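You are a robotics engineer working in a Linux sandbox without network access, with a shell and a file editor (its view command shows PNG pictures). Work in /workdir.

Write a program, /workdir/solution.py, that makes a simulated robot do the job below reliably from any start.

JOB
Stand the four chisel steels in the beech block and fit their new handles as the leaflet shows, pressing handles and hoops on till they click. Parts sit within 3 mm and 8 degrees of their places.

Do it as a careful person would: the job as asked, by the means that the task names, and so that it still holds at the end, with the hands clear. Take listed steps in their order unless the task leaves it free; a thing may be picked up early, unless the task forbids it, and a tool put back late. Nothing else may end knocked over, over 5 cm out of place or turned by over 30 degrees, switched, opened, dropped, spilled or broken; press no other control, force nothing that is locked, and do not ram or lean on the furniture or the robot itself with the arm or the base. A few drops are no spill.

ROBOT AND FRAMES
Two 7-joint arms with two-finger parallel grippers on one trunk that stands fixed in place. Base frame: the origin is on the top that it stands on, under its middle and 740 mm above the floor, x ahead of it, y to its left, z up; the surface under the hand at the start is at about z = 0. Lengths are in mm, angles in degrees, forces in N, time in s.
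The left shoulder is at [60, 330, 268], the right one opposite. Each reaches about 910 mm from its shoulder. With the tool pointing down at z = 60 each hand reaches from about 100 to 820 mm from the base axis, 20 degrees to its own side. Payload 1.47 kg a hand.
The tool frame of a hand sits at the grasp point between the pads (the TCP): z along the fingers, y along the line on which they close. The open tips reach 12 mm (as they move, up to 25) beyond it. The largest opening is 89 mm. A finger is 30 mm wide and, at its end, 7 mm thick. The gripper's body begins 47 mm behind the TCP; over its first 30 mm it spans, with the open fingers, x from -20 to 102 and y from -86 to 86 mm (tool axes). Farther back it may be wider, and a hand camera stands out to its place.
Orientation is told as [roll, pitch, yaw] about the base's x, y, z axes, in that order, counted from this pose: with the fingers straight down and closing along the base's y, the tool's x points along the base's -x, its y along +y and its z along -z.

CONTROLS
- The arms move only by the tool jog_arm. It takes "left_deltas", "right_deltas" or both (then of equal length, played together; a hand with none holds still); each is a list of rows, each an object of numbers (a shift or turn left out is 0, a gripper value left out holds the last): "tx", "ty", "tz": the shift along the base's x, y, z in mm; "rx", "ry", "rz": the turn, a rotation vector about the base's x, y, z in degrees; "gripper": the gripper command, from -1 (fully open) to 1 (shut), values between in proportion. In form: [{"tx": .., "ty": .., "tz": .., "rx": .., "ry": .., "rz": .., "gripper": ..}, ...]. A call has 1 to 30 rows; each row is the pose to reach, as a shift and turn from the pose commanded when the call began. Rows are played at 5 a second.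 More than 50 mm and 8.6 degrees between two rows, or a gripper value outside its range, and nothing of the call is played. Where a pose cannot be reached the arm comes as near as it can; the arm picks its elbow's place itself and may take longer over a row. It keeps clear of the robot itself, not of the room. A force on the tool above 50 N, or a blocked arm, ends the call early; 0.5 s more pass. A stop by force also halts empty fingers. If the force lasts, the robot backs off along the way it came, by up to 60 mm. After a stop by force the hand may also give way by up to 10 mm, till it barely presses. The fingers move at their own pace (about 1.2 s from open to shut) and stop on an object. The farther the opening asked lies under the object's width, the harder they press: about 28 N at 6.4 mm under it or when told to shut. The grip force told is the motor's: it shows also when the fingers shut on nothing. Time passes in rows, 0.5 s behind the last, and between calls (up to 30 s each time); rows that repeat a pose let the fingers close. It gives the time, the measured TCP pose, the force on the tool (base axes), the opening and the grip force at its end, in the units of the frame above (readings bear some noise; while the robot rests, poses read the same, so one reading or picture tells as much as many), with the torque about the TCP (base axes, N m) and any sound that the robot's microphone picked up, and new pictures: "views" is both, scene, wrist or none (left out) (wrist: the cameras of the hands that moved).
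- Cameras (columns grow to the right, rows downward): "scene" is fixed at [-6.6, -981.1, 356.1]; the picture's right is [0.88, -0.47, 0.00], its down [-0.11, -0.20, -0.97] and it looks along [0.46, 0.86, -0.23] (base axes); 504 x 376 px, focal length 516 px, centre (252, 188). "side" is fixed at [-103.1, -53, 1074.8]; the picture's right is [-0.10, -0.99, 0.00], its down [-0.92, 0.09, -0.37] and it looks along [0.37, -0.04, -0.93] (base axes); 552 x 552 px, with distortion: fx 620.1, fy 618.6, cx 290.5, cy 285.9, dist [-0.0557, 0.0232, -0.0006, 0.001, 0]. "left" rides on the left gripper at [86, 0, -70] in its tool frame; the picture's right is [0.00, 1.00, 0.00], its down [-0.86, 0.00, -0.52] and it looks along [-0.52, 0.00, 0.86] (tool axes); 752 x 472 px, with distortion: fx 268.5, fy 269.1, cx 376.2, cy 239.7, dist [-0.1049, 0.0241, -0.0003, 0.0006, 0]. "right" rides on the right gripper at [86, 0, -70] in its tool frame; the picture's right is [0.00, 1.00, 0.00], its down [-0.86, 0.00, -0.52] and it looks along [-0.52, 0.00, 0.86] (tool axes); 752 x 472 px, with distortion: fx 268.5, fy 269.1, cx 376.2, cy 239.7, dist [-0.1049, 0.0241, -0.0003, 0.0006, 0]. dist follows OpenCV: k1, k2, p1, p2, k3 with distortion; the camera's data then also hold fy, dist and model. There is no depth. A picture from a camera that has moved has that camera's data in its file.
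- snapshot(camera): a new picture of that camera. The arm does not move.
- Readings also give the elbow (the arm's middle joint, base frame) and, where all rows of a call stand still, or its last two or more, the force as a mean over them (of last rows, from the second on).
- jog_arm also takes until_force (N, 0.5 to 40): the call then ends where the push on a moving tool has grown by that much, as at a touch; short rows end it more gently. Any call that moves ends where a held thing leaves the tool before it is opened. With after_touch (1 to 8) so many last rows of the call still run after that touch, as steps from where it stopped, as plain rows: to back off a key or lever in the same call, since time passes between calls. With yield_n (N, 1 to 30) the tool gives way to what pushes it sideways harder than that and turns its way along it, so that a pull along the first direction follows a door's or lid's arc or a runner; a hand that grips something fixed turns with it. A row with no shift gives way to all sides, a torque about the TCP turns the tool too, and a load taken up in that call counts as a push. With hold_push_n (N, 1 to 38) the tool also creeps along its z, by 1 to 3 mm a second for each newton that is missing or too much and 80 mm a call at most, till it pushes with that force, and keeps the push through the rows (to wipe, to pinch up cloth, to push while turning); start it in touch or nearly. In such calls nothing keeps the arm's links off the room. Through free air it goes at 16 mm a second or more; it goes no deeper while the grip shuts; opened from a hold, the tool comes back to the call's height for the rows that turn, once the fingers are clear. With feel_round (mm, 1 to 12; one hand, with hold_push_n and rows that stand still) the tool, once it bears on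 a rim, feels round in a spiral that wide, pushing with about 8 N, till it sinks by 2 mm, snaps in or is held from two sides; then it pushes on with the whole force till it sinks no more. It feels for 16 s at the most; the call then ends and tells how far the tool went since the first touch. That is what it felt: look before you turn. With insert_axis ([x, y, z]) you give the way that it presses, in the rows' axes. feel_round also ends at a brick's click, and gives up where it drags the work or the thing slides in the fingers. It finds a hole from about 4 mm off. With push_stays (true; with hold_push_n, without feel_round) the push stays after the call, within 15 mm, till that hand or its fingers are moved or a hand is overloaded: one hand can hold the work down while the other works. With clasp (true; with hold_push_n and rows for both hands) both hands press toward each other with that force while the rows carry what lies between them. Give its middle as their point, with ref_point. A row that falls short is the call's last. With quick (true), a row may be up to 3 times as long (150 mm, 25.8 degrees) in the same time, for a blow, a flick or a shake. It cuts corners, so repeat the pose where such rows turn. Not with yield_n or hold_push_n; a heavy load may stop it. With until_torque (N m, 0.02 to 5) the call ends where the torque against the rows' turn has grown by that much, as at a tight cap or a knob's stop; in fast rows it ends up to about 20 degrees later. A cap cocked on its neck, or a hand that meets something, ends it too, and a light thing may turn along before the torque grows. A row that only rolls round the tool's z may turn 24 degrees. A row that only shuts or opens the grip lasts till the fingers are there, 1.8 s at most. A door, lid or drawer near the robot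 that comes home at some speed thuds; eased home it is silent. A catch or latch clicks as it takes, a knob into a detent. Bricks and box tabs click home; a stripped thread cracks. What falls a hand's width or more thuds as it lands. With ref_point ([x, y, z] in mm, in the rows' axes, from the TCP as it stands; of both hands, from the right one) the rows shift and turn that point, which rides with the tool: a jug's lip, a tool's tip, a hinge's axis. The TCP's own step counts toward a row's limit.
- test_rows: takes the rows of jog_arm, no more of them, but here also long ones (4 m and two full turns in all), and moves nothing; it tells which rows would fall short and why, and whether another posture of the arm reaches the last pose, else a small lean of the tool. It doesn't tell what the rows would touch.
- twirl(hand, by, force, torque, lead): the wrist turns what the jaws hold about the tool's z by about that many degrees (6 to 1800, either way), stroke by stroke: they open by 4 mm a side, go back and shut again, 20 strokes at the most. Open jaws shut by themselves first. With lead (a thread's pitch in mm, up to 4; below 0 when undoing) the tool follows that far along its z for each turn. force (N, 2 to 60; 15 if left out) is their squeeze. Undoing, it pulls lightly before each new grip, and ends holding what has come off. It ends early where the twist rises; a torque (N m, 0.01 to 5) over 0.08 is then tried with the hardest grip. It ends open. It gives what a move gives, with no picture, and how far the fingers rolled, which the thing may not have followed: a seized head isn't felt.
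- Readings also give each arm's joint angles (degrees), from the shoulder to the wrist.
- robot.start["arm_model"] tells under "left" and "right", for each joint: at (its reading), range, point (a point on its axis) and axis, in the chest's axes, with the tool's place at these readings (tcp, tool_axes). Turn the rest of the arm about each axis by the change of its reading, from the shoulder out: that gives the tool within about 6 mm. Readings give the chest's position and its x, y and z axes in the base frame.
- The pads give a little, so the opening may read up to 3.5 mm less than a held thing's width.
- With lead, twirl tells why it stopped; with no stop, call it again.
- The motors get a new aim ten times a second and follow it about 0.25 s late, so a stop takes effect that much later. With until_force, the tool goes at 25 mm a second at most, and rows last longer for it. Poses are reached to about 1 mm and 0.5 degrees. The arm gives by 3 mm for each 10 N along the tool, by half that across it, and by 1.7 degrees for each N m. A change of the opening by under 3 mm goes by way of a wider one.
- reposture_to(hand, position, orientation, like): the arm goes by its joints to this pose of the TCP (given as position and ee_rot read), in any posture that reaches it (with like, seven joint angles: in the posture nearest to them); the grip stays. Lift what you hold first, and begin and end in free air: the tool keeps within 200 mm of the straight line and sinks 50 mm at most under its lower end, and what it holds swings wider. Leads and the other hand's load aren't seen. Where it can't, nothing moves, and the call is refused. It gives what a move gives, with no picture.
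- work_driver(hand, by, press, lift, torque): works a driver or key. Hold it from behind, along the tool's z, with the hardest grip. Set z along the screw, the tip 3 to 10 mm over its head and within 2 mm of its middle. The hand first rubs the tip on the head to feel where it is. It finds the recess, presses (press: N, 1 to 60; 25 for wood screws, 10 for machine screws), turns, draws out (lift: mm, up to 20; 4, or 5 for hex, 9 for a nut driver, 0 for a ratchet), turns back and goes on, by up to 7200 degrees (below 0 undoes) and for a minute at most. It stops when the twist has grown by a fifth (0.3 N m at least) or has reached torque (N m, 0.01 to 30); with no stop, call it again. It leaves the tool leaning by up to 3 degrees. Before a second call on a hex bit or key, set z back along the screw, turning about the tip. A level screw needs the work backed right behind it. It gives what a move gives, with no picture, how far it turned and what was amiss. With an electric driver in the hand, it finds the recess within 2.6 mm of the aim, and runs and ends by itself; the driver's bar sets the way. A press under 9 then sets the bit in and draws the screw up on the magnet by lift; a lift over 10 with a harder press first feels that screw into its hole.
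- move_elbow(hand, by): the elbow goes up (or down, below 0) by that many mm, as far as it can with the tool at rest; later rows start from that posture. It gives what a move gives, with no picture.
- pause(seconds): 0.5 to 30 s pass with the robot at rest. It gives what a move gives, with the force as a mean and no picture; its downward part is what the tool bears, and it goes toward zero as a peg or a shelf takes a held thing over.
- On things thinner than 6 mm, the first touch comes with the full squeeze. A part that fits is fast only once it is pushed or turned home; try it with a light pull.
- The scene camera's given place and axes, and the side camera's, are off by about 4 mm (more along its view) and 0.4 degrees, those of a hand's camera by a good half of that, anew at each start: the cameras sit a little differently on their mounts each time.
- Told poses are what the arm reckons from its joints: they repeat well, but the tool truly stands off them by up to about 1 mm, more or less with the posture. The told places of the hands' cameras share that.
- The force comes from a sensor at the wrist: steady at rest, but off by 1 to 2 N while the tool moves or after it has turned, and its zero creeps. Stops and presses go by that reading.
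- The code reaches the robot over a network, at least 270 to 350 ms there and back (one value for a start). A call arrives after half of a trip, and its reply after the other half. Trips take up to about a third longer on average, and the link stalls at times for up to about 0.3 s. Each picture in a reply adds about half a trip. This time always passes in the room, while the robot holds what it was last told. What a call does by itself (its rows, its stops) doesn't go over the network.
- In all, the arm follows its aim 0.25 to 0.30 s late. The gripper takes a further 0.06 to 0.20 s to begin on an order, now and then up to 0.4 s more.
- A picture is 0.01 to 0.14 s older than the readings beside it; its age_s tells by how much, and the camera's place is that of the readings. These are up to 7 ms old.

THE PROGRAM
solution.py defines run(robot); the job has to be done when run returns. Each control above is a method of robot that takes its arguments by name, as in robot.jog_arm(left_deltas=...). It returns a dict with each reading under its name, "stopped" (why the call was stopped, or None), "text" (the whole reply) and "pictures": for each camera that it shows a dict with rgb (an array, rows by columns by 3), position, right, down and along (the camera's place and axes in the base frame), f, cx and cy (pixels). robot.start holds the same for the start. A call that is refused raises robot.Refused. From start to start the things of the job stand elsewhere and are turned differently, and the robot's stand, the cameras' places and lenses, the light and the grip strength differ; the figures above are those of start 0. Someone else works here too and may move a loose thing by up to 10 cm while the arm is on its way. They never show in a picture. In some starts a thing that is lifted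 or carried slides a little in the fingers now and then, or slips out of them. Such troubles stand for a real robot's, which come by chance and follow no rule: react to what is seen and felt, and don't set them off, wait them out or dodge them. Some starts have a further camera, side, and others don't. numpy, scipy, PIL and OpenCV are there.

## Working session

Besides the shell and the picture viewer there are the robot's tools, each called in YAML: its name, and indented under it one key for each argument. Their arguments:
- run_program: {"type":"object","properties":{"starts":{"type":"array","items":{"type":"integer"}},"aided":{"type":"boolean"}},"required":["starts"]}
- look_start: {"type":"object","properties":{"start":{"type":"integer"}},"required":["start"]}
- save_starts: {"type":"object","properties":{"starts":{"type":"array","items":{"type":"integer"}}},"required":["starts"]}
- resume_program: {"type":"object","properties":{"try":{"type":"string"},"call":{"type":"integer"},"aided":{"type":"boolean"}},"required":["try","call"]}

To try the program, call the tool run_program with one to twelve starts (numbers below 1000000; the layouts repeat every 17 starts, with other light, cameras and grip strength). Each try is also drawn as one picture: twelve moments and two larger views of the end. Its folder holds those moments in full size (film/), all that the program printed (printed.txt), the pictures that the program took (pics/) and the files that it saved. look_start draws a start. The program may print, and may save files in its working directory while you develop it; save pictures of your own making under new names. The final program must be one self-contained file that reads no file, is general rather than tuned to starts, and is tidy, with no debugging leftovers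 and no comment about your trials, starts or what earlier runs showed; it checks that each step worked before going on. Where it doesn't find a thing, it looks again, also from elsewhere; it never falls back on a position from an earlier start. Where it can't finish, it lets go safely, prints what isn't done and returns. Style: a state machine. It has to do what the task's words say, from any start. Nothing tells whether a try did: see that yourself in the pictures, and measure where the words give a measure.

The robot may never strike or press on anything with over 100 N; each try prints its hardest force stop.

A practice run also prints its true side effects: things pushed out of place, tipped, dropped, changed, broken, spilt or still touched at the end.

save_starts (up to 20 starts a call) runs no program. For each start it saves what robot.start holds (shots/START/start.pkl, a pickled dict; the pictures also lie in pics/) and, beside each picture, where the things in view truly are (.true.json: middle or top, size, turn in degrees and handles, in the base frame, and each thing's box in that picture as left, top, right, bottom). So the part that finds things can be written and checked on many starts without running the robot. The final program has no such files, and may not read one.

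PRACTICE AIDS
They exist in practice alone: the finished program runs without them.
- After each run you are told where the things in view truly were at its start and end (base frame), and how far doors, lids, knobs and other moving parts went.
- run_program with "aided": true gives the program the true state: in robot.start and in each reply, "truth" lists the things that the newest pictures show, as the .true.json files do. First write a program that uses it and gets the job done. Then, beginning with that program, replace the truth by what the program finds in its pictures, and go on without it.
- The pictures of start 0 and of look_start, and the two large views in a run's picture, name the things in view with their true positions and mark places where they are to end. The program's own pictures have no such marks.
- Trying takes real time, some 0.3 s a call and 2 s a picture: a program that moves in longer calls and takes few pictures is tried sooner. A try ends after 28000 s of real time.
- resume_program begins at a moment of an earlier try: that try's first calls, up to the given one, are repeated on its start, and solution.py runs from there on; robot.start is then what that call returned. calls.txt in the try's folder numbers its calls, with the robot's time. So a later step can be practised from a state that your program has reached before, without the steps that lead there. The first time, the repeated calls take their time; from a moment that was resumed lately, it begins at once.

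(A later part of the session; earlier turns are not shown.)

```bash
cd /workdir; cat src/g_mover.py src/h_plan.py
```

```text
# ---------------------------------------------------------------- moving

CARRYING_HEIGHT, TRAVEL_HEIGHT, TRAVEL_MARGIN = 150, 205, 18


def upper_hull(heights):
    """The lowest concave curve that passes over evenly spaced heights."""
    heights = heights.copy()
    for first in range(len(heights) - 2):
        slope = ((heights[first + 1:] - heights[first]) / np.arange(1, len(heights) - first)).max()
        heights[first + 1] = heights[first] + slope
    return heights


def between(first, second, step=45.0, angle=8.0):
    """Poses along the straight way from one pose (left out) to another."""
    offset, vector = origin(second) - origin(first), rotation_vector(second @ inverse(first))
    count = max(1, int(np.ceil(max(length(offset) / step, length(vector) / angle))))
    share = np.arange(1, count + 1)[:, None] / count
    return shift(*(share * offset + origin(first)).T) @ turn(*(share * vector).T) @ shift(*-origin(first)) @ first


class Mover:
    """Drives the robot and keeps the arms' readings up to date."""

    def __init__(self, robot):
        self.robot = robot
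        self.arms = [Arm(name, robot.start) for name in ("left", "right")]
        for arm, other in itertools.permutations(self.arms):
            arm.obstacles += other.parked_rods()
        self.clicks = 0

    def call(self, control, **arguments):
        try:
            reply = getattr(self.robot, control)(**arguments)
        except self.robot.Refused as refusal:
            raise Setback(f"{control} was refused: {refusal}") from refusal
        for arm in self.arms:
            arm.read(reply)
        self.clicks += "snap" in reply["text"]
        return reply

    @staticmethod
    def rows(start, poses, opening=None):
        turns = rotation_vector(poses @ inverse(start))
        for before, vector in zip(turns, turns[1:]):
            if length(vector - before) > 180:
                vector *= 1 - 360 / length(vector)
        steps = np.c_[origin(poses) - origin(start), turns]
        grip = {} if opening is None else {"gripper": float(np.clip(1 - opening / 44.5, -1, 1))}
        return [dict(zip(("tx", "ty", "tz", "rx", "ry", "rz"), step), **grip) for step in steps.tolist()]

    def jog(self, arm, poses, opening=None, **options):
        """One call along a few poses; gives the reply, also where it ended early."""
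        return self.call("jog_arm", **{arm.name + "_deltas": self.rows(arm.tool, poses, opening)}, **options)

    def rehearse(self, arm, poses):
        """Make sure, without moving, that an arm can follow some poses; else the last one is shunned."""
        some = poses[np.unique(np.linspace(len(poses) - 1, 0, 30).astype(int))]
        try:
            verdict = self.robot.test_rows(**{arm.name + "_deltas": self.rows(arm.tool, some)})["text"]
        except self.robot.Refused as refusal:
            verdict = f"it would fall short: {refusal}"
        if "fall short" in verdict:
            arm.shunned.append(poses[-1])
            raise OutOfReach(f"the {arm.name} arm can't get there")

    def follow(self, arm, poses, opening=None, look=False):
        """Go through free air along any number of poses; with look, gives a view from the last."""
        poses = np.concatenate([poses, poses[[-1, -1]]])
        for first in range(0, len(poses), 30):
            batch = poses[first:first + 30]
            reply = self.jog(arm, batch, opening, views="wrist" if look and first + 30 >= len(poses) else "none")
            if reply["stopped"]:
                raise Setback(f"the {arm.name} arm was stopped: {reply['stopped']}")
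            miss = inverse(batch[-1]) @ arm.tool
            if "out of reach" in reply["text"] and (length(origin(miss)) > 4 or length(rotation_vector(miss)) > 2):
                arm.shunned.append(poses[-1])
                raise OutOfReach(f"the {arm.name} arm fell short of its goal")
        return View(reply["pictures"][arm.name], arm) if look else None

    def slide(self, arm, goal, opening=None, look=False, step=30.0):
        return self.follow(arm, between(arm.tool, goal, step), opening, look)

    def grip(self, arm, opening):
        reply = self.jog(arm, np.array([arm.tool] * 3), opening, views="none")
        if reply["stopped"]:
            raise Setback(f"the {arm.name} fingers were stopped: {reply['stopped']}")

    def press(self, arm, goal, force):
        """Go slowly to a pose, or until the push has grown by a force; gives the way that is left."""
        poses = between(arm.tool, goal, max(2.5, length(origin(goal) - origin(arm.tool)) / 27))
        self.jog(arm, np.concatenate([poses, poses[-1:]]), until_force=force, views="none")
        return length(origin(goal) - origin(arm.tool))

    def route(self, arm, goal, relief):
        """Poses that lead up, over what is in the way (even if the load should swing down), and down to the goal."""
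        start, end = arm.polar(arm.tool[None], arm.joints[6])[0], arm.polar(goal[None])[0]
        share = np.linspace(0, 1, 41)
        hand = np.vstack([points[::3] for points in hand_points(89)] + [arm.load[::9]])
        dangling = -length(arm.load).max(initial=0) * UP
        far = length(origin(goal) - origin(arm.tool)) > 150
        lowest = far * (CARRYING_HEIGHT if len(arm.load) else TRAVEL_HEIGHT)
        for bulge in (0, 40, -40, 90, -90, 160):
            polar = start + share[:, None] * (end - start)
            polar[:, 1] += bulge * np.sin(np.pi * share)
            tools = arm.tools_at(polar)
            points = np.concatenate([placed(tools, hand), origin(tools)[:, None] + dangling], 1)
            needed = polar[:, 2] + relief.overlap(points, TRAVEL_MARGIN) + 14
            polar[:, 2] = upper_hull(np.maximum(polar[:, 2], np.maximum(needed, lowest)))
            tools = arm.tools_at(polar)
            joints, strain = arm.postures(tools[4:-4:2], arm.joints[6] * (1 - share[4:-4:2]))
            if np.isfinite(strain).all() and (relief.overlap(arm.link_points(joints), 12) < -9).all():
                steps = np.maximum(length(np.diff(origin(tools), axis=0)) / 44,
                                   length(rotation_vector(tools[1:] @ inverse(tools[:-1]))) / 7.5)
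                spent = np.r_[0, np.cumsum(steps + 1e-6)]
                stops = spaced(0, spent[-1], 1)[1:]
                across = arm.tools_at(np.stack([np.interp(stops, spent, column) for column in polar.T], 1))
                up = [between(arm.tool, tools[0]), tools[:1]] if polar[0, 2] > start[2] + 1 else []
                down = [tools[-1:], between(tools[-1], goal, 30)] if polar[-1, 2] > end[2] + 1 else []
                return np.concatenate(up + [across] + down)
        arm.shunned.append(goal)
        raise OutOfReach(f"no way found for the {arm.name} arm")

    def travel(self, arm, goal, relief, opening=None, look=False):
        """Bring one arm to a pose, with the other one out of the way."""
        for other in self.arms:
            if other is not arm:
                self.park(other, relief)
        way = self.route(arm, goal, relief)
        self.rehearse(arm, way)
        view = self.follow(arm, way, opening, look)
        self.lift_elbow(arm)
        return view

    def lift_elbow(self, arm):
        """Bring a sagging elbow up to where the planner reckons with it."""
        planned, strain = arm.postures(arm.tool[None], arm.joints[6])
        elbows = arm.forward(np.array([planned[0], arm.joints]))[1][:, 3, 2]
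        if np.isfinite(strain[0]) and elbows[0] - elbows[1] > 12:
            self.call("move_elbow", hand=arm.name, by=float(elbows[0] - elbows[1]))

    def park(self, arm, relief):
        """Bring an arm to its side, in the posture that leaves the other one most room."""
        if length(origin(arm.parked) - origin(arm.tool)) > 20:
            self.follow(arm, self.route(arm, arm.parked, relief))
            angles = Rotation.from_matrix((arm.parked @ POINTING_DOWN)[:3, :3]).as_euler("xyz", degrees=True)
            self.call("reposture_to", hand=arm.name, position=origin(arm.parked).tolist(),
                      orientation=angles.tolist(), like=arm.parked_joints.tolist())


# ---------------------------------------------------------------- planning

LOOKING_HEIGHT, TIP_CLEARANCE, EASY, AWKWARD = 178, 2.2, 8, 22
SPINS = np.arange(0, 360, 15)
CAMERA = np.array([[86.0, 0.0, -70.0]])

Move = collections.namedtuple("Move", "cost part arm pick grasp width opening goal fits")


def radius_by_height(points):
    """The outline that points sweep out round the z axis, as a function of height."""
    radii = np.zeros(1000)
    np.maximum.at(radii, np.round(points[:, 2]).astype(int) + 500, length(points[:, :2]))
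    radii = np.maximum(radii, np.minimum(np.roll(radii, 1), np.roll(radii, -1)))
    return lambda heights: radii[np.round(heights).astype(int) + 500]


class Hold:
    """The ways to hold a part by one stretch of it: tool poses in its frame, before any roll about its axis."""

    def __init__(self, kind, low, high, width, is_round):
        self.width, self.rolls = width, SPINS if is_round else (-8, 0, 8, 172, 180, 188)
        half, tip, step = (high - low) / 2, fingertip(width), 2.5 if kind is HANDLE else 1.25
        tilt, aside, depth = grid(SPINS, spaced(-12 - half, 12 + half, 2 * step), spaced(-half, half + 14, step)).T
        tools = shift(z=low + half) @ turn(y=tilt) @ POINTING_DOWN @ shift(aside, 0, depth - tip)
        x, _, z = np.moveaxis(placed(inverse(tools), spaced(low, high, 1)[:, None] * UP), -1, 0)
        inside = np.minimum(15 - np.abs(x), np.minimum(tip - z, z - tip + 36))
        borne = np.clip(inside / 4 + 0.5, 0, 1).mean(1) * 2 * half
        face = grid(spaced(-17, 17, 4), [width / 2], spaced(tip - 66, tip + 2, 4))

        def clear_of(points, slack):
            outline, faces = radius_by_height(points), (placed(some, face) for some in np.array_split(tools, 24))
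            return np.concatenate([(length(some[..., :2]) + slack > outline(some[..., 2])).all(1) for some in faces])

        keep = (borne > (4.5 if kind.is_ring else 7)) & clear_of(kind.points, 0.7)
        below = [other.points + (other.seat - kind.seat) * UP for other in build(3) if other.seat < kind.seat]
        self.tools, self.tilt = tools[keep], tilt[keep]
        self.suits_seat = clear_of(np.vstack(below + [0 * UP]), 0)[keep]
        self.cost = (2 * min(2 * half, 20) / borne[keep].clip(0, 20) - 2
                     + 0.1 * (8 - inside[keep].clip(0, 8).mean(1)) + (aside[keep] / 40) ** 2)
        self.lever = abs(low + half - 0.45 * kind.height)
        self.corners = grid((-15, 15), (-width / 2 - 8, width / 2 + 8), [tip])


@functools.cache
def holds_of(kind):
    return [Hold(kind, *stretch) for stretch in kind.holds]


def tilt_cost(tools):
    """What it costs to hold the tool off the vertical, and to close it along a slope."""
    tilt, slope = 180 - lean(tools), np.degrees(np.arcsin(np.abs(tools[..., 2, 1]).clip(0, 1)))
    return np.where((tilt < 68) & (slope < 22), (tilt / 45) ** 4 + tilt / 25 + (slope / 12) ** 2, np.inf)


def crowding(tools, width, opening, others, everything):
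    """0 where the hand has room to spare round a part, more where it is tight, infinite where it would touch."""
    pads, knuckles, body = hand_points(round(opening))
    pads = np.vstack([pads, hand_points(round(width))[0][::2]])
    cost = np.zeros(len(tools))
    for points, relief, margin, above, wish in ((pads, others, 2, TIP_CLEARANCE, 6), (body, everything, 8, 7, 16),
                                                (knuckles, others, 6, 5, 12)):
        free = np.isfinite(cost)
        points = placed(tools[free], points)
        tight = relief.overlap(points, wish) > 0
        cost[free] += np.where(relief.overlap(points, margin) < -above, tight, np.inf)
    return cost


def reach_cost(arm, tools, relief):
    """The strain of holding the tool at some poses and a hand's width over them."""
    joints, strain = arm.postures(np.concatenate([tools, raised(tools, 80)]))
    strain[relief.overlap(arm.link_points(joints), 12) > -9] = np.inf
    return strain.reshape(2, -1).max(0) + arm.reluctance(tools)


def clear_above(tools, relief, floor=0):
    """Tool poses, raised as far as it takes to keep the open hand well over the relief and over a height."""
    points = placed(tools, np.vstack([points[::3] for points in hand_points(89)]))
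    rise = np.maximum(relief.overlap(points, 20) + 20, floor - points[..., 2].min(-1))
    return raised(tools, np.maximum(rise, 0))


class Planner:
    """Chooses viewpoints, grasps and places to set things down.

    in_hand: the move that is under way, when only another goal is looked for.
    """

    def __init__(self, bench, arms, in_hand=None):
        self.bench, self.arms, self.in_hand = bench, arms, in_hand

    def nearest_arm(self, point):
        return min(self.arms, key=lambda arm: length(point - arm.shoulder))

    def viewpoint(self, points, arm, earlier, face=None):
        """A tool pose from which the arm's camera shows some points well, and from another side than before.

        It is well over the bench, unless it is for a close look at a face that looks some way.
        """
        relief, middle, is_close = self.bench.hazards(), points.mean(0), face is not None
        yaw, pitch, aside = grid(SPINS[::2], (-25, -12, 0, 12, 25), (-50, 0, 40)).T
        tools = shift(*middle) @ turn(z=yaw) @ turn(y=pitch) @ POINTING_DOWN @ shift(-aside, 0, 60 * is_close - 100)
        tools = clear_above(tools, relief, LOOKING_HEIGHT * (not is_close))
        eyes = placed(tools, CAMERA)
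        around = self.bench.relief([part for part in self.bench.parts if length(part.points - middle).min() < 12])
        shown = ~around.hides(points[::len(points) // 30 + 1], eyes)
        x, _, z = (placed(inverse(tools), middle[None]) - CAMERA)[:, 0].T
        distances = length(eyes[:, 0] - middle)
        sights = (eyes[:, 0] - middle) / distances[:, None]
        slant = sights @ face - 0.72 if is_close else sights[:, 2] - 0.85
        cost = (6 * (1 - shown.mean(1)) + distances / (20 if is_close else 60) + (slant / 0.13) ** 2
                + ((np.degrees(np.arctan2(-x, z)) - 28) / 25) ** 2
                + reach_cost(arm, tools, relief) + self.spin_cost(arm, tools, arm.tool[None]))
        for view in earlier:
            likeness = sights @ (view.eye - middle) / length(view.eye - middle)
            cost += (3 if is_close else 12) * np.maximum(0, likeness - 0.7)
        if not np.isfinite(cost.min()):
            raise Setback("no viewpoint is within reach")
        return tools[cost.argmin()]

    def across_row(self, size, height, favourite):
        """An arm, and a tool pose over a slot with the fingers on either side of the row."""
        tools, relief = self.bench.slot(size, height) @ turn(z=(90, -90)) @ POINTING_DOWN, self.bench.relief()
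        costs = np.array([reach_cost(arm, tools, relief) + self.spin_cost(arm, tools, arm.tool[None])
                          + (arm is not favourite) for arm in self.arms])
        arm, spin = np.unravel_index(costs.argmin(), costs.shape)
        return self.arms[arm], tools[spin]

    @staticmethod
    def spin_cost(arm, tools, before):
        return np.abs(arm.polar(tools)[:, 5] - arm.polar(before)[:, 5]) / 400

    def picks(self, part, attitude, fitting):
        """Grasps with room where a part is, that suit the attitude in which it is to be let go.

        Gives rows of (cost, tool pose, grasp, width, opening, how far the part has to fall in the end).
        """
        under = [other for other in self.bench.parts if other.fitted and length((other.middle - part.middle)[:2]) < 12]
        others = self.bench.relief([part] + under)
        kind, everything, rows = part.kind, Relief(part.points, others), []
        foot = placed(attitude, kind.points)[:, 2].min()
        for hold in holds_of(kind):
            fall = np.maximum(0, foot + TIP_CLEARANCE + 0.1 - placed(attitude @ hold.tools, hold.corners)[..., 2].min(1))
            fall *= not fitting
            base = hold.cost + fall / 4 + tilt_cost(attitude @ hold.tools) + hold.lever * lean(part.pose) / 5000
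            base[(fall > 13) | ~hold.suits_seat & bool(fitting or under)] = np.inf
            usable = np.flatnonzero(np.isfinite(base))
            for roll, spare in itertools.product(hold.rolls, (16, 9)):
                rolled = turn(z=roll) @ hold.tools[usable]
                tools = part.pose @ rolled
                cost = base[usable] + tilt_cost(tools) + (spare < 10) * 1.2
                cost += kind.is_steel * abs(np.sin(np.radians(roll)))
                cost[others.overlap(placed(tools, hold.corners), 0) > -TIP_CLEARANCE] = np.inf
                for tilt in np.unique(hold.tilt[usable][np.isfinite(cost)]):
                    group = np.flatnonzero(np.isfinite(cost) & (hold.tilt[usable] == tilt))
                    group = group[np.argsort(cost[group])]
                    group = np.r_[group[:3], group[3::len(group) // 14 + 1]]
                    total = cost[group] + crowding(tools[group], hold.width, hold.width + spare, others, everything)
                    best = group[total.argmin()]
                    grasp = rolled[best] if kind.is_steel else hold.tools[usable[best]]
                    rows.append((total.min(), tools[best], grasp, hold.width, hold.width + spare, fall[usable[best]]))
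        return sorted((row for row in rows if np.isfinite(row[0])), key=lambda row: row[0])

    def ways_to_hold(self, part, attitude, fitting, favourite):
        """Rows of (cost, arm, a row of picks), the best first; of a part in the hand, only the way it is held."""
        if self.in_hand:
            _, _, arm, _, grasp, width, opening, _, _ = self.in_hand
            lowest = placed(attitude @ grasp, hand_points(round(width))[0])[:, 2].min()
            fall = max(0, placed(attitude, part.kind.points)[:, 2].min() + TIP_CLEARANCE + 0.1 - lowest) * (not fitting)
            cost = tilt_cost(attitude @ grasp) + fall / 4
            return [(cost, arm, (cost, arm.tool, grasp, width, opening, fall))] * bool(cost < np.inf and fall < 13)
        picks, relief = self.picks(part, attitude, fitting), self.bench.relief([part])
        costs, tools = (np.array([row[item] for row in picks]) for item in (0, 1))
        ways = [(cost, arm, row) for arm in self.arms if picks
                for cost, row in zip(costs + reach_cost(arm, tools, relief) + (arm is not favourite)
                                     + self.spin_cost(arm, tools, arm.tool[None]), picks) if np.isfinite(cost)]
        return sorted(ways, key=lambda way: way[0])

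    def best_move(self, part, goals, goal_costs, favourite, stack=None):
        """The best way to bring a part to one of some goal poses that lean alike, or None.

        stack: the parts that it is fitted onto; None where it is only set down.
        """
        if not np.isfinite(goal_costs).any():
            return None
        fits = stack is not None
        others, beside = self.bench.relief([part]), self.bench.relief([part] + (stack or []))
        ways = self.ways_to_hold(part, goals[0], fits, favourite)
        standing = placed(goals[::len(SPINS)], part.kind.points).reshape(-1, 3)
        everything, best = Relief(standing, others) if lean(goals[0]) < 8 else others, None
        for cost, arm, (_, pick, grasp, width, opening, fall) in ways[:120]:
            if best and cost + goal_costs.min() > best.cost - 0.4:
                break
            tools = raised(goals, fall) @ grasp
            total = goal_costs + crowding(tools, width, opening, beside, everything)
            free = np.argsort(total)[:min(48, np.isfinite(total).sum())]
            if len(free):
                total = (cost + total[free] + reach_cost(arm, tools[free], others)
                         + self.spin_cost(arm, tools[free], pick[None]))
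                if total.min() < (best.cost if best else np.inf):
                    best = Move(total.min(), part, arm, pick, grasp, width, opening, goals[free[total.argmin()]], fits)
        return best

    def fitting(self, part, size, arm):
        """The best way to fit a part to a chisel."""
        goals = self.bench.seat(size) @ turn(z=(0, 180) if part.kind.is_steel else SPINS)
        return self.best_move(part, goals, np.zeros(len(goals)), arm, self.bench.stacks[size])

    def free_spots(self, part, relief, shunned):
        """Level places on the board with room round them and away from some points, and what they cost."""
        spots = placed(self.bench.board, grid(np.arange(-95, 156, 10), np.arange(-360, 361, 10), [BOARD_TOP]))
        near, tall = relief.room(spots, BOARD_TOP + 1), relief.room(spots, 40)
        costs = (np.maximum(0, 50 - near) / 10 + np.maximum(0, 100 - tall) / 40 + length(spots - part.middle) / 400
                 + 3 * (length(spots - part.middle) < 50))
        usable, chosen = (near > 28) & (length(spots[:, None] - shunned) > 150).all(1), []
        for index in np.argsort(costs):
            if usable[index] and len(chosen) < 14 and (length(spots[chosen] - spots[index]) > 40).all():
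                chosen.append(index)
        return spots[chosen], costs[chosen]

    def parking(self, part, attitude, arm, shunned=np.zeros((0, 3))):
        """The best way to set a part down on a free spot; laid down, it must leave room for a slanting grasp."""
        relief, kind = self.bench.relief([part]), part.kind
        spots, costs = self.free_spots(part, relief, shunned)
        if not len(spots):
            return None
        attitude = attitude @ shift(z=-kind.height / 2)
        attitude = raised(attitude, -placed(attitude, kind.points)[:, 2].min())
        goals = (shift(*spots.T)[:, None] @ turn(z=SPINS) @ attitude).reshape(-1, 4, 4)
        points, costs = placed(goals, kind.points[::23]), np.repeat(costs, len(SPINS))
        costs[(relief.overlap(points, 12) > 1) | (self.bench.floor(points) == 0).any(1)] = np.inf
        if lean(attitude) > 45:
            low, high, width, _ = kind.holds[0]
            tools = (shift(*placed(goals, (low + high) / 2 * UP[None])[:, 0, :2].T, BOARD_TOP + 34)
                     @ turn(z=heading(goals[:, :3, 2])) @ turn(y=45) @ POINTING_DOWN)
            costs += crowding(tools, width, width + 16, relief, relief)
            costs += np.min([reach_cost(each, tools, relief) for each in self.arms], axis=0)
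        return self.best_move(part, goals, costs, arm)

    def direct(self, part, size, arm):
        """The best way to fit a part, or to set it down so that it can be fitted; its cost includes what follows."""
        kind, options = part.kind, []
        if part.upright or not kind.is_ring:
            options.append((self.fitting(part, size, arm), 0))
        if not (options and options[0][0] and options[0][0].cost < EASY):
            lying = turn(y=kind.lying)
            if kind.is_steel:
                options += [(self.parking(part, lying @ turn(z=face), arm), 9) for face in (0, 180)]
            else:
                options.append((self.parking(part, np.eye(4), arm), 4))
                if lean(part.pose) > 60:
                    options += [(self.parking(part, side, arm), 9 + 9 * kind.is_ring) for side in (lying, inverse(lying))]
        return cheapest(move._replace(cost=move.cost + later + 5 * part.parkings * (not move.fits))
                        for move, later in options if move)

    def next_move(self, part, size, arm):
        """The best next move toward fitting a part; that may be to put a neighbour out of the way."""
        options = [self.direct(part, size, arm)]
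        if not options[0] or options[0].cost > AWKWARD:
            gaps = {other: length(part.points[::5] - other.middle).min() for other in self.bench.loose()
                    if other is not part and not other.kind.is_steel}
            for other in sorted((other for other in gaps if gaps[other] < 120), key=gaps.get)[:3]:
                self.bench.parts.remove(other)
                freed = self.direct(part, size, arm)
                self.bench.parts.append(other)
                attitude = turn(y=other.kind.lying * (lean(other.pose) > 60))
                aside = (freed or not options[0]) and self.parking(other, attitude, arm, part.middle[None])
                if aside:
                    options.append(aside._replace(cost=aside.cost + 5 + (freed.cost if freed else 99 + gaps[other])))
        return cheapest(options)

    def another_goal(self, size, may_fit):
        """The move under way with its goal chosen anew: its seat, a free spot, or else where the part came from."""
        move = self.in_hand
        part, kind = move.part, move.part.kind
        lying = turn(y=kind.lying)
        attitudes = [lying, lying @ turn(z=180)] if kind.is_steel else [np.eye(4), lying, inverse(lying)]
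        return (may_fit and move.fits and self.fitting(part, size, move.arm)
                or cheapest(self.parking(part, attitude, move.arm) for attitude in attitudes)
                or move._replace(goal=part.pose, fits=False))


def cheapest(moves):
    return min(filter(None, moves), key=lambda move: move.cost, default=None)
```

```bash
cd /workdir; cat src/i_job.py
```

```text
# ---------------------------------------------------------------- the job

# x, y, yaw and pitch of the left hand for a look over the bench; the right one's are their mirror images.
SURVEY = [(400, 130, 0, 0), (240, 240, 0, 15), (360, 480, 75, 0), (200, 480, 120, 15),
          (240, 160, 105, 0), (480, 120, 180, 0), (480, 320, 180, 0)]
BENCH_AREA = np.array([[0, 576], [-576, 576]])
OPEN, HOVER, LIFT, OVERSHOOT = 89, 22, 48, 10
HOOP_MIDDLE, HOOP_GRIP, HOOP_OPENING, PLUMB = 248.5, 268, 48, 2.3
AIM_OFFSETS = [(0, 0), (0, 0), (1.5, 0), (-1.5, 0), (0, 1.2), (0, -1.2)]


def strayed(before, after, kind):
    """How far either end of a part is from where it was; a ring's axis counts as if it were longer."""
    ends = (kind.height / 2 + np.array([[-1], [1]]) * max(kind.height / 2, 20)) * UP
    return length(placed(before, ends) - placed(after, ends)).max()


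class Job:
    """The state machine.  Each state is a method that gives the next one; a Setback leads to recover."""

    def __init__(self, robot):
        self.mover, self.bench = Mover(robot), Bench()
        self.planner = Planner(self.bench, self.mover.arms)
        self.arm, self.views = self.mover.arms[0], []
        self.part = self.size = self.move = self.held = self.lost_at = self.setback = None
        self.surveys = self.vain_surveys = self.misses = self.setbacks = self.clicks = 0
        self.in_doubt, self.patience = True, 50
        self.opening, self.plumb = OPEN, set()
        self.examined, self.nudged = collections.Counter(), collections.Counter()

    def run(self):
        state = self.choose
        while state:
            try:
                state = state()
            except Setback as setback:
                print(f"{state.__name__}: {setback}")
                self.setback, self.patience = setback, self.patience - 1
                state = self.recover if self.patience > -10 else None
        undone = [f"{kind.name} in slot {size + 1}" for size, stack in enumerate(self.bench.stacks)
                  for kind in build(size)[len(stack):]]
        undone = undone or [f"chisel {size + 1} was not seen to stand plumb" for size in {0, 1, 2, 3} - self.plumb]
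        print("Not done: " + ", ".join(undone) if undone else "All four chisels are fitted.")

    def choose(self):
        """Count what sits on its seat as fitted, and pick the next part of the leaflet's current step."""
        bench = self.bench
        if bench.block is None:
            return self.survey if self.surveys < 4 else self.finish
        for size in range(4):
            part = bench.occupant(size)
            if part and self.is_seated(part, size):
                bench.fasten(part, size)
                self.clicks = self.mover.clicks
        step = min(map(len, bench.stacks))
        if self.patience <= 0:
            return self.finish
        if step == 4:
            self.size = next((size for size in range(4) if size not in self.plumb and self.examined[size] < 7), None)
            return self.finish if self.size is None else self.examine
        tasks = [(part, size) for size in range(4) for part in bench.loose() if len(bench.stacks[size]) == step
                 and part.kind is bench.wanted(size) and part.size in (None, size)]
        if self.in_doubt or bench.missing() and self.vain_surveys < (1 if tasks else 4):
            return self.survey
        if not tasks:
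            return self.finish
        occupants = [bench.occupant(size) for size in range(4)]
        self.part, self.size = min(tasks, key=lambda task: (
            occupants[task[1]] not in (None, task[0]), task[0].failures, task[0] is not occupants[task[1]],
            task[0] is not self.part, task[0].upright == (task[0].kind is HANDLE)))
        return self.locate

    def is_seated(self, part, size):
        """Whether a part stands on a chisel's seat and, if it is one that clicks, has just clicked."""
        if part.kind is not self.bench.wanted(size) or part.kind.clicks and not self.has_clicked():
            return False
        offset = origin(part.pose) - origin(self.bench.seat(size))
        return part.upright and abs(offset[2]) < 3 and length(offset) < 9

    def has_clicked(self):
        return self.mover.clicks > self.clicks

    # ---- finding things

    def survey(self):
        """Look over the whole bench, each time from somewhat different places."""
        bench, self.views = self.bench, []
        first, relief = bench.block is None, bench.hazards()
        dx, dy, _ = rotated(turn(z=137 * self.surveys), np.array([45.0, 0, 0])) * (self.surveys > 0)
        self.surveys += 1
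        for self.arm, (x, y, yaw, pitch) in itertools.product(self.mover.arms, SURVEY):
            side = self.arm.side
            goal = (shift(x + dx, side * (y + dy), 230) @ turn(z=side * (yaw + abs(dx))) @ turn(y=pitch)
                    @ POINTING_DOWN)
            goal = clear_above(goal[None], relief)
            if np.isfinite(reach_cost(self.arm, goal, relief))[0]:
                with contextlib.suppress(OutOfReach):
                    self.views.append(self.mover.travel(self.arm, goal[0], relief, OPEN, look=True))
        if (first or not bench.is_in_place(self.views)) and not bench.find_block(self.views):
            raise Setback("the block was not found")
        bench.review(self.views, BENCH_AREA, aloft=not first)
        if first:
            bench.calibrate(self.views, [part for part in bench.parts if part.upright and part.score > SURE
                                         and not part.kind.is_steel], 4)
        self.vain_surveys += bool(bench.missing()) and not first
        self.in_doubt, self.lost_at, self.views = False, None, []
        return self.choose

    def look(self, points, face=None):
        """Take a picture of some points from another side than so far; of a face that looks some way, a close one."""
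        self.arm = self.planner.nearest_arm(points.mean(0))
        for _ in range(3):
            goal = self.planner.viewpoint(points, self.arm, self.views, face)
            with contextlib.suppress(OutOfReach):
                return self.views.append(self.mover.travel(self.arm, goal, self.bench.hazards(), OPEN, look=True))
        raise OutOfReach("no viewpoint is within reach")

    def lose(self, part, place):
        """Forget where a part is; gives the state that looks for it."""
        print(f"a {part.kind.name} is not where it was")
        if part in self.bench.parts:
            self.bench.parts.remove(part)
        self.lost_at, self.vain_surveys = place, 0
        self.patience -= 1
        return self.search_nearby

    def search_nearby(self):
        """Look round the place where a part went missing."""
        centre, self.views = np.clip(self.lost_at[:2], *(BENCH_AREA + [[100, 0], [0, 0]]).T), []
        for offset in rotated(turn(z=[20, 110, 200, 290]), np.array([70.0, 0, 0])):
            spot = np.clip(centre + offset[:2], *(BENCH_AREA + [[130, 0], [0, 0]]).T)
            self.look(np.c_[spot + grid(*[(-30, 0, 30)] * 2), np.full(9, 25)])
        if not self.bench.is_in_place(self.views):
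            raise Setback("the block or the board has moved")
        self.bench.review(self.views, centre[:, None] + (-120, 120), aloft=True)
        return self.choose

    def locate(self):
        """Look at the part, and at any neighbour that doesn't show where it should."""
        part, bench, self.views = self.part, self.bench, []
        self.look(part.points)
        if not bench.confirm(part, self.views):
            self.look(part.points)
            if not bench.confirm(part, self.views):
                return self.lose(part, part.middle)
        for other in bench.loose():
            if other is not part and length(other.middle - part.middle) < 160 and not bench.shows(other, self.views):
                self.look(other.points)
                if not bench.confirm(other, self.views[-1:]):
                    return self.lose(other, other.middle)
        return self.inspect if part.kind.is_ring or not part.upright else self.approach

    def inspect(self):
        """Look closely at how the part lies, and which way round it is."""
        part, bench = self.part, self.bench
        for face in part.open_ends() if part.kind.is_ring else [None]:
            self.look(part.points, face)
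        if not bench.confirm(part, self.views):
            return self.lose(part, part.middle)
        if not part.kind.is_steel:
            bench.orient(part, self.views)
        return self.approach

    # ---- taking a part

    def approach(self):
        """Plan the move, bring the open fingers over the part, and look once more."""
        self.move = move = self.planner.next_move(self.part, self.size, self.arm)
        if not move:
            raise Setback(f"no way found to take a {self.part.kind.name}")
        part, before, self.arm, self.opening = move.part, move.part.pose, move.arm, move.opening
        tips = placed(move.pick, hand_points(round(move.opening))[0])[:, 2].min()
        self.mover.grip(self.arm, move.opening)
        view = self.mover.travel(self.arm, raised(move.pick, part.points[:, 2].max() + 14 - tips),
                                 self.bench.hazards(), look=True)
        if not (self.bench.confirm if part.upright else self.bench.shows)(part, [view]):
            self.rise()
            return self.lose(part, part.middle)
        if strayed(before, part.pose, part.kind) > 3:
            self.patience -= 1
            self.rise()
            return self.approach if self.patience > 0 else self.choose
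        self.move = move._replace(pick=shift(*(origin(part.pose) - origin(before)) * (1, 1, 0)) @ move.pick)
        self.mover.rehearse(self.arm, between(self.arm.tool, self.move.pick))
        return self.take

    def take(self):
        """Go down round the part, shut the fingers and lift it."""
        move, arm = self.move, self.arm
        self.mover.slide(arm, raised(move.pick, origin(arm.tool)[2] - origin(move.pick)[2]))
        if self.mover.press(arm, move.pick, 4) < 3:
            self.mover.grip(arm, 0)
        if not self.is_holding():
            arm.shunned.append(move.pick)
            raise Setback(f"the fingers did not get hold of the {move.part.kind.name}")
        self.bench.parts.remove(move.part)
        self.hold(inverse(move.grasp))
        self.misses, self.setbacks, self.clicks, self.lost_at = 0, 0, self.mover.clicks, None
        self.mover.slide(arm, raised(arm.tool, LIFT), step=12)
        return self.carry

    def is_holding(self):
        return -min(4, self.move.width / 2) < self.arm.width - self.move.width < 2.5

    def hold(self, pose):
        """Note how the part sits in the tool's frame; None when the hand is empty."""
        self.held = pose
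        self.arm.load = np.zeros((0, 3)) if pose is None else placed(pose, self.move.part.kind.points)

    def rise(self):
        """Draw the hand straight up, clear of everything."""
        self.mover.slide(self.arm, clear_above(self.arm.tool[None], self.bench.hazards())[0], step=15)

    # ---- placing it

    def carry(self):
        """Bring the part over its goal and look at it there."""
        move = self.move
        over = raised(move.goal, move.part.kind.entry + HOVER) @ inverse(self.held)
        self.views = [self.mover.travel(self.arm, over, self.bench.relief(), look=True)]
        self.mover.rehearse(self.arm, between(over, move.goal @ inverse(self.held)))
        return self.align if move.fits else self.set_down

    def choose_goal(self, may_fit=True):
        """Choose anew where and how the part in the hand is to go."""
        self.move = Planner(self.bench, self.mover.arms, self.move).another_goal(self.size, may_fit)
        return self.carry

    def measure_held(self, view):
        """See how the part sits between the pads, where it may have slid or swung; gives whether it shows."""
        kind, gripped = self.move.part.kind, inverse(self.move.grasp)
        if not self.is_holding():
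            raise Setback(f"the {kind.name} has left the fingers")
        axis = gripped[:3, 2]
        along = (fingertip(self.move.width) - 8) * axis[2] - origin(gripped) @ axis
        pivot = (view.tool @ shift(*origin(gripped) + np.clip(along, 0, kind.height) * axis)
                 @ turn(y=np.degrees(np.arctan2(axis[0], axis[2]))))
        pose, score = find_held(kind, view, view.tool @ gripped, pivot)
        if score < LIKELY - 0.05:
            return False
        self.hold(inverse(view.tool) @ pose)
        view.mask(placed(pose, kind.points[::3]))
        if strayed(self.held, gripped, kind) > 4:
            self.move = self.move._replace(grasp=inverse(self.held))
        if lean(inverse(gripped) @ self.held) > 12:
            raise Setback(f"the {kind.name} has swung in the fingers")
        return True

    def over_seat(self, height):
        """The tool's pose with the held part in line with its seat, at some height over it."""
        seat = self.bench.seat(self.size) @ shift(*AIM_OFFSETS[self.misses % len(AIM_OFFSETS)], height)
        if self.part.kind.is_steel:
            return seat @ turn(z=180 * (self.move.goal[:3, 0] @ seat[:3, 0] < 0)) @ inverse(self.held)
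        return aligned(self.arm.tool @ self.held, seat) @ inverse(self.held)

    def align(self):
        """Measure the part and its seat in one picture, and line them up."""
        kind = self.part.kind
        sight = self.bench.sight_slot if kind.is_steel else self.bench.sight_chisel
        for _ in range(3):
            if not self.measure_held(self.views[-1]):
                raise Setback(f"the {kind.name} doesn't show in the fingers")
            if not sight(self.views[-1], self.size):
                raise Setback(f"slot {self.size + 1} doesn't show as it should")
            over = self.over_seat(kind.entry + HOVER)
            if strayed(over @ self.held, self.arm.tool @ self.held, kind) < 4:
                break
            self.views = [self.mover.slide(self.arm, over, look=True)]
        return self.insert

    def insert(self):
        """Lower the part onto its seat; press a handle or a hoop until it clicks."""
        kind, arm = self.part.kind, self.arm
        self.mover.slide(arm, self.over_seat(kind.entry + 8), step=8)
        goal = self.over_seat(-OVERSHOOT)
        for force in (3, 8, 14):
            left = self.mover.press(arm, goal, force) - OVERSHOOT
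            if not self.is_holding():
                raise Setback(f"the {kind.name} has left the fingers")
            if self.has_clicked() if kind.clicks else 1 - OVERSHOOT < left < 5:
                return self.release
            if left > kind.entry - 3:
                break
        print(f"the {kind.name} stopped {left:.0f} mm short of its seat")
        self.misses += 1
        if kind.clicks and left < 3:
            self.part.doubt(self.size)
            raise Setback(f"the {kind.name} won't click")
        if self.misses % len(AIM_OFFSETS) == 0:
            raise Setback(f"the {kind.name} won't go on")
        self.mover.slide(arm, self.over_seat(kind.entry + HOVER), step=5)
        if not kind.is_steel:
            arm.shunned.append(arm.tool)
        return self.choose_goal

    def set_down(self):
        """Lower the part onto a free spot."""
        self.measure_held(self.views[-1])
        move, arm = self.move, self.arm
        goal = aligned(arm.tool @ self.held, move.goal) @ inverse(self.held)
        goal = raised(goal, max(-2, self.bench.fixed.overlap(placed(goal, hand_points(round(move.width))[0]), 0) + 0.5))
        self.mover.slide(arm, raised(goal, move.part.kind.entry), step=8)
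        self.mover.press(arm, goal, 3)
        self.patience -= 1
        move.part.parkings += 1
        return self.release

    def let_go(self):
        """Lower the part where it is until it touches something."""
        self.move = self.move._replace(goal=self.arm.tool @ self.held, fits=False)
        for _ in range(6):
            if self.mover.press(self.arm, raised(self.arm.tool, -60), 3) > 3:
                break
        return self.release

    def release(self):
        """Open the fingers and draw them back; a part that hasn't clicked is then looked at."""
        move, part, bench = self.move, self.move.part, self.bench
        part.pose = aligned(self.arm.tool @ self.held, bench.seat(self.size) if move.fits else move.goal)
        self.hold(None)
        bench.parts.append(part)
        self.mover.grip(self.arm, move.opening)
        if move.fits and not part.kind.clicks:
            return self.check
        self.rise()
        return self.choose

    def check(self):
        """Make sure, with the hand drawn back, that a steel or a ferrule has stayed on its seat."""
        part, bench = self.part, self.bench
        view = self.mover.slide(self.arm, clear_above(self.arm.tool[None], bench.relief())[0], look=True, step=15)
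        pivot, hidden = bench.slot(self.size), bench.relief(bench.stacks[self.size] + [part]).hides
        starts = [nudged(pivot, [0, 0, 0, 0, along, 0]) @ part.pose for along in (0, -2, 2)]
        part.pose, score = best_fit(part.kind.shape, starts, [view], pivot, [1, 1, 1.5, 1, 1, 2], hidden, 4)
        return self.choose if score > LIKELY and self.is_seated(part, self.size) else self.lose(part, part.middle)

    # ---- standing the chisels plumb

    def examine(self):
        """Look down on a finished chisel, with the fingers across the row, and see whether it stands plumb."""
        bench, size, self.opening = self.bench, self.size, HOOP_OPENING
        self.examined[size] += 1
        self.arm, tool = self.planner.across_row(size, HOOP_GRIP + 32, self.arm)
        view = self.mover.travel(self.arm, tool, bench.relief(), self.opening, look=True)
        if not (bench.sight_slot(view, size) and bench.sight_chisel(view, size)):
            self.arm.shunned.append(tool)
            raise Setback(f"chisel {size + 1} doesn't show as it should")
        if abs(bench.tipping(size)) < PLUMB:
            self.plumb.add(size)
        return self.choose if size in self.plumb else self.nudge

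    def nudge(self):
        """Ease a chisel just past upright, where it leans least on a wall of its slot; farther if it fell back."""
        arm, slot, tipping = self.arm, self.bench.slot(self.size), self.bench.tipping(self.size)
        side = np.sign(tipping)
        past = 1.2 + 0.6 * self.nudged[self.size, side]
        self.nudged[self.size, side] += 1
        hold, goal = (nudged(slot, [0, 0, 0, 0, np.degrees(offset / (HOOP_MIDDLE - BLOCK_TOP)), 0])
                      @ raised(arm.tool, -32) for offset in (tipping, -side * past))
        self.mover.slide(arm, raised(hold, 32))
        if self.mover.press(arm, hold, 4) > 3:
            raise Setback(f"the fingers did not get round hoop {self.size + 1}")
        self.mover.grip(arm, 0)
        self.mover.slide(arm, goal, step=1.5)
        self.mover.grip(arm, self.opening)
        self.mover.slide(arm, raised(goal, 32), step=12)
        return self.choose

    # ---- when something goes wrong

    def recover(self):
        """Get the hand clear, and go on from what is then known."""
        move, arm, is_reach = self.move, self.arm, isinstance(self.setback, OutOfReach)
        if self.held is not None and self.is_holding():
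            return self.try_again
        dropped, place = self.held is not None, origin(arm.tool)
        self.hold(None)
        if arm.width < self.opening - 2:
            self.mover.grip(arm, self.opening)
        self.rise()
        if dropped:
            return self.lose(move.part, place)
        if self.part:
            self.part.failures += 1
        if is_reach:
            return self.choose
        self.in_doubt |= self.lost_at is not None or not self.part
        self.lost_at = place
        return self.choose if self.in_doubt else self.search_nearby

    def try_again(self):
        """Try the part in the hand twice more, from other sides; then put it down and look over the bench."""
        move, arm = self.move, self.arm
        self.setbacks += 1
        if move.fits and move.part.kind.clicks and self.has_clicked():
            return self.release
        if self.setbacks > 5:
            return self.let_go
        if not move.part.kind.is_steel:
            arm.shunned.append(move.goal @ move.grasp)
        self.mover.slide(arm, raised(arm.tool, move.part.kind.entry), step=5)
        if self.setbacks > 2:
            self.in_doubt = True
            move.part.failures += 1
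        return self.choose_goal(may_fit=self.setbacks <= 2)

    def finish(self):
        """Leave the hands clear."""
        for self.arm in self.mover.arms:
            self.mover.park(self.arm, self.bench.hazards())


def run(robot):
    Job(robot).run()
```

```bash
cd /workdir; cat dev/hooks.py; cat dev/sub.py; cat dev/dbg.py
```

```text
"""development wrapper: logs to log.txt, saves overlays in dbg/"""
import sys,os,time,pickle,re,inspect,resource,traceback
sys.path.insert(0,'/workdir/dev')
import numpy as np, cv2
cv2.setNumThreads(1)
def install(M):
    np.set_printoptions(precision=1,suppress=True,linewidth=200)
    os.makedirs('dbg',exist_ok=True); F=open('log.txt','w',buffering=1); S=dict(n=0,t=0,k=0,truth={})
    def log(*a): print(*a,file=F)
    class Abort(BaseException): pass
    S.update(Abort=Abort,said=[],rec=[])
    def pr(*a):
        log('!!',*a,*([S['last']] if re.search('short of its goal|was stopped',a[0]) else [])); S['said'].append(re.sub(r'\d+ mm short','',a[0])[:45])
        if len(S['said'])<=5 or re.match('All|Not',a[0]): print('#%d'%S['n'],a[0][:80])
        if S['said'].count(S['said'][-1])>=8 or len(S['said'])>24: raise Abort()
    M.print=pr
    reh=M.Mover.rehearse
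    def rh(self,arm,poses):
        try: reh(self,arm,poses)
        except M.Setback: log('    REHEARSAL failed',arm.name,M.origin(poses[-1]),S['verdict'][S['verdict'].find('('):][:120],arm.joints); raise
    M.Mover.rehearse=rh
    init=M.Mover.__init__
    class Proxy:
        def __init__(s,r): s.r=r
        def __getattr__(s,k): return getattr(s.r,k)
        def test_rows(s,**kw):
            S['n']+=1; S['verdict']='(refused'; r=s.r.test_rows(**kw); S['verdict']=r['text']; return r
    M.Mover.__init__=lambda self,robot:init(self,Proxy(robot))
    def record(tag,kind,pose,views,**more):
        S['rec'].append(dict(tag=tag,n=S['n'],kind=kind.name,pose=pose,truth=S['truth'],views=[(v.arm.name,M.origin(v.told),v.tool,v.width,v.arm.mount) for v in views],**more))
    call=M.Mover.call
    def c(self,control,**kw):
        S['n']+=1
        try: r=call(self,control,**kw)
        except M.Setback as e: log(' #%d refused'%S['n'],e); raise
        S['t']=r.get('t',0); h=re.findall(r'heard[^\n]*|out of reach[^\n]*',r['text'])
        name='left' if 'left_deltas' in kw or kw.get('hand')=='left' else 'right'
        S['last']=(name,r[name+'_joint angles'],r[name+'_position'],r[name+'_wrist_force'],[l for l in r['text'].split('\n') if ': [' not in l][:4])
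        if r['stopped'] or h or 'until_force' in kw:
            log('   #%d'%S['n'],control,kw.get('until_force',''),'STOP %s'%re.sub(r'stopped in | \(\w+ hand\)|the force on the tool changed.*','',r['stopped'])[:50] if r['stopped'] else '',*h,np.array(r[name+'_position']),'F',np.array(r[name+'_wrist_force']),'w',r[name+'_gripper_width'])
        if r.get('truth'): S['truth']=r['truth']
        return r
    M.Mover.call=c
    def crop(v,shape,pose,hidden):
        P,px,n,w=[i[0] for i in v.outline(shape,pose[None])]
        if hidden is not None and len(P): w=w*~hidden(P,v.eye)
        if not len(px): return None
        lo=np.clip(px.min(0)-14,0,[700,420]).astype(int); hi=np.clip(px.max(0)+14,lo+20,[752,472]).astype(int); s=min(4,420/max(hi-lo))
        im=cv2.resize(v.rgb[lo[1]:hi[1],lo[0]:hi[0],::-1],None,fx=s,fy=s,interpolation=cv2.INTER_CUBIC); im=(255*(im/255.)**.8).astype(np.uint8)
        for u in ((px[w>.2]-lo+.5)*s-.5): cv2.circle(im,(int(u[0]*16),int(u[1]*16)),12,(0,255,0),-1,cv2.LINE_AA,4)
        return im
    def save(tag,views,shape,pose,hidden,score):
        for j,v in enumerate(views[:2]):
            im=crop(v,shape,pose,hidden)
            if im is None: continue
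            cv2.putText(im,'%d %s %.2f'%(S['n'],tag,score),(2,12),0,.42,(0,0,255),1,cv2.LINE_AA); S['k']+=1
            cv2.imwrite('dbg/%03d_%03d_%s.jpg'%(S['n'],S['k'],tag),im)
    def true_near(kind,mid):
        key={'ferrule':'ferrule','handle':'handle','hoop':'hoop'}.get(kind.name,'chisel')
        T=S['truth']; T=T.get('things',[]) if isinstance(T,dict) else T
        T=[t for t in T if key in t['name']]
        if not T: return ''
        t=min(T,key=lambda t:np.linalg.norm(t['centre']-mid)); d=np.array(t['centre'])-mid
        return 'TRUE%s t%d'%(np.round(d,1),t['tilt'])+(' y%d'%t['yaw'] if kind.is_steel else '') if np.linalg.norm(d)<40 else ''
    refine=M.refine
    def rf(shape,pose,views,frame,spread,hidden=None,reach=6.0):
        p,sc=refine(shape,pose,views,frame,spread,hidden,reach); who=sys._getframe(1).f_code.co_name
        if who in('sight_slot','is_in_place') or who=='shows' and sc<.36:
            m=M.inverse(frame)@p@M.inverse(pose)@frame
            log('   ',who,'%.2f'%sc,M.origin(m),M.rotation_vector(m),*([M.origin(frame)] if who=='shows' else []))
            if who!='is_in_place': save(who.replace('sight_',''),views,shape,p,hidden,sc)
        return p,sc
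    M.refine=rf
    fh=M.find_held
    def fhd(kind,view,expected,pivot):
        p,sc=fh(kind,view,expected,pivot); m=M.inverse(pivot)@p@M.inverse(expected)@pivot
        log('    held','%.2f'%sc,M.origin(m),M.rotation_vector(m),true_near(kind,M.Part(kind,p).middle),*(['my y%.0f'%(M.heading(p[:3,0])-90)] if kind.is_steel else [])); record('held',kind,p,[view],start=expected,frame=pivot); save('held',[view],kind.shape,p,None,sc)
        return p,sc
    M.find_held=fhd
    bf=M.best_fit
    def bft(shape,starts,views,frame,spread,hidden=None,reach=6.0):
        p,sc=bf(shape,starts,views,frame,spread,hidden,reach); fr=sys._getframe(1); who=fr.f_code.co_name
        if who in('sight_chisel','check'):
            m=M.inverse(frame)@p; L=fr.f_locals; kind=L['part'].kind if who=='check' else L['stack'][-1].kind
            mid=M.Part(kind,p if who=='check' else p@M.shift(z=kind.seat)).middle
            log('   ',who,'%.2f'%sc,M.placed(M.inverse(frame),mid[None])[0],'axis',np.degrees(m[:2,2]),mid,true_near(kind,mid)); record(who,kind,p,views,frame=frame); save(who.replace('sight_',''),views,shape,p,hidden,sc)
        return p,sc
    M.best_fit=bft
    fit=M.Bench.fit
    def ft(self,part,views,relief,rivals=()):
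        before=part.middle; sc=fit(self,part,views,relief,rivals)
        if sys._getframe(1).f_code.co_name=='confirm':
            log('    fit',part.kind.name,len(views),'%.2f'%sc,part.middle,'d',part.middle-before,'lean %.0f'%M.lean(part.pose),true_near(part.kind,part.middle),*(['my y%.0f'%(M.heading(part.pose[:3,0])-90)] if part.kind.is_steel and part.upright else [])); save('fit',views,part.kind.shape,part.pose,relief.hides,sc)
        return sc
    M.Bench.fit=ft
    ori=M.Bench.orient
    def orient(self,part,views):
        l,c=M.lean(part.pose),part.conviction; ax=part.pose[:3,2]; ori(self,part,views)
        log('    orient',part.kind.name,'lean %.0f'%M.lean(part.pose),'FLIPPED' if ax@part.pose[:3,0 if part.kind.is_steel else 2]<0 else '','conv %.2f -> %.2f'%(c,part.conviction),true_near(part.kind,part.middle)); record('orient',part.kind,part.pose,views)
    M.Bench.orient=orient
    nm=M.Planner.next_move
    def nmv(self,*a):
        m=nm(self,*a)
        if m:
            tl=lambda T:'%+d'%((180-M.lean(T))*np.sign(T[2,0]+1e-6))
            log('    plan',m.part.kind.name,m.arm.name,'%.1f'%m.cost,'fit' if m.fits else 'PARK %s'%M.origin(m.goal),tl(m.pick),tl(m.goal@m.grasp),'w',m.width,m.opening)
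        return m
    M.Planner.next_move=nmv
    def wrap(name):
        f=getattr(M.Job,name)
        def g(self,*a):
            if name in('recover','survey','search_nearby','let_go','finish','try_again','nudge'): log('#%d t%.0f'%(S['n'],S['t']),name)
            if name=='locate': log('#%d t%.0f locate'%(S['n'],S['t']),self.part.kind.name,self.part.middle,'-> slot',self.size)
            if name in('survey','search_nearby','choose'):
                try: pickle.dump(dict(block=self.bench.block,board=self.bench.board,mounts=[a.mount for a in self.mover.arms],parts=[(p.kind.name,p.pose,p.score,p.size,p.fitted,p.colour) for p in self.bench.parts]),open('dbg/state%03d.pkl'%S['n'],'wb'))
                except Exception: pass
            r=f(self,*a)
            if name in('survey','search_nearby'): log('    found',' '.join('%s(%d,%d,%d)%.2f'%(p.kind.name[:3],*p.middle[:2],M.lean(p.pose),p.score) for p in self.bench.parts if not p.fitted),'missing',[k.name for k in self.bench.missing()])
            return r
        g.__name__=name; setattr(M.Job,name,g)
    for n in('survey','search_nearby','choose','locate','recover','finish','let_go','try_again','nudge'):
        if hasattr(M.Job,n): wrap(n)
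    def done():
        pickle.dump(S['rec'],open('dbg/rec.pkl','wb')); print(len(S['said'])-1,'troubles','calls',S['n'],'t %.0f'%S['t'],'cpu %.0f'%time.process_time(),'MB',resource.getrusage(0).ru_maxrss//1024)
    return S,log,done
def sub(f,a,b,n=1):
    f='/workdir/src/'+f if '/' not in f else f
    s=open(f).read(); assert s.count(a)>=1,(f,a); assert n==0 or s.count(a)==1,(f,a,s.count(a)); open(f,'w').write(s.replace(a,b))
"""dbg.py RUN pattern [max]  -> /tmp/m.png"""
from off import *
import re
run=glob.glob(f'/workdir/runs/{sys.argv[1]}')[0]; F=[f for f in sorted(glob.glob(run+'/dbg/*.jpg')) if re.search(sys.argv[2],os.path.basename(f))][:int(sys.argv[3]) if len(sys.argv)>3 else 24]
h=int(sys.argv[4]) if len(sys.argv)>4 else 260
ims=[cv2.imread(f) for f in F]; ims=[cv2.resize(i,None,fx=min(1,h/i.shape[0]),fy=min(1,h/i.shape[0]),interpolation=cv2.INTER_AREA) for i in ims]
show(sheet(ims,1400))
```

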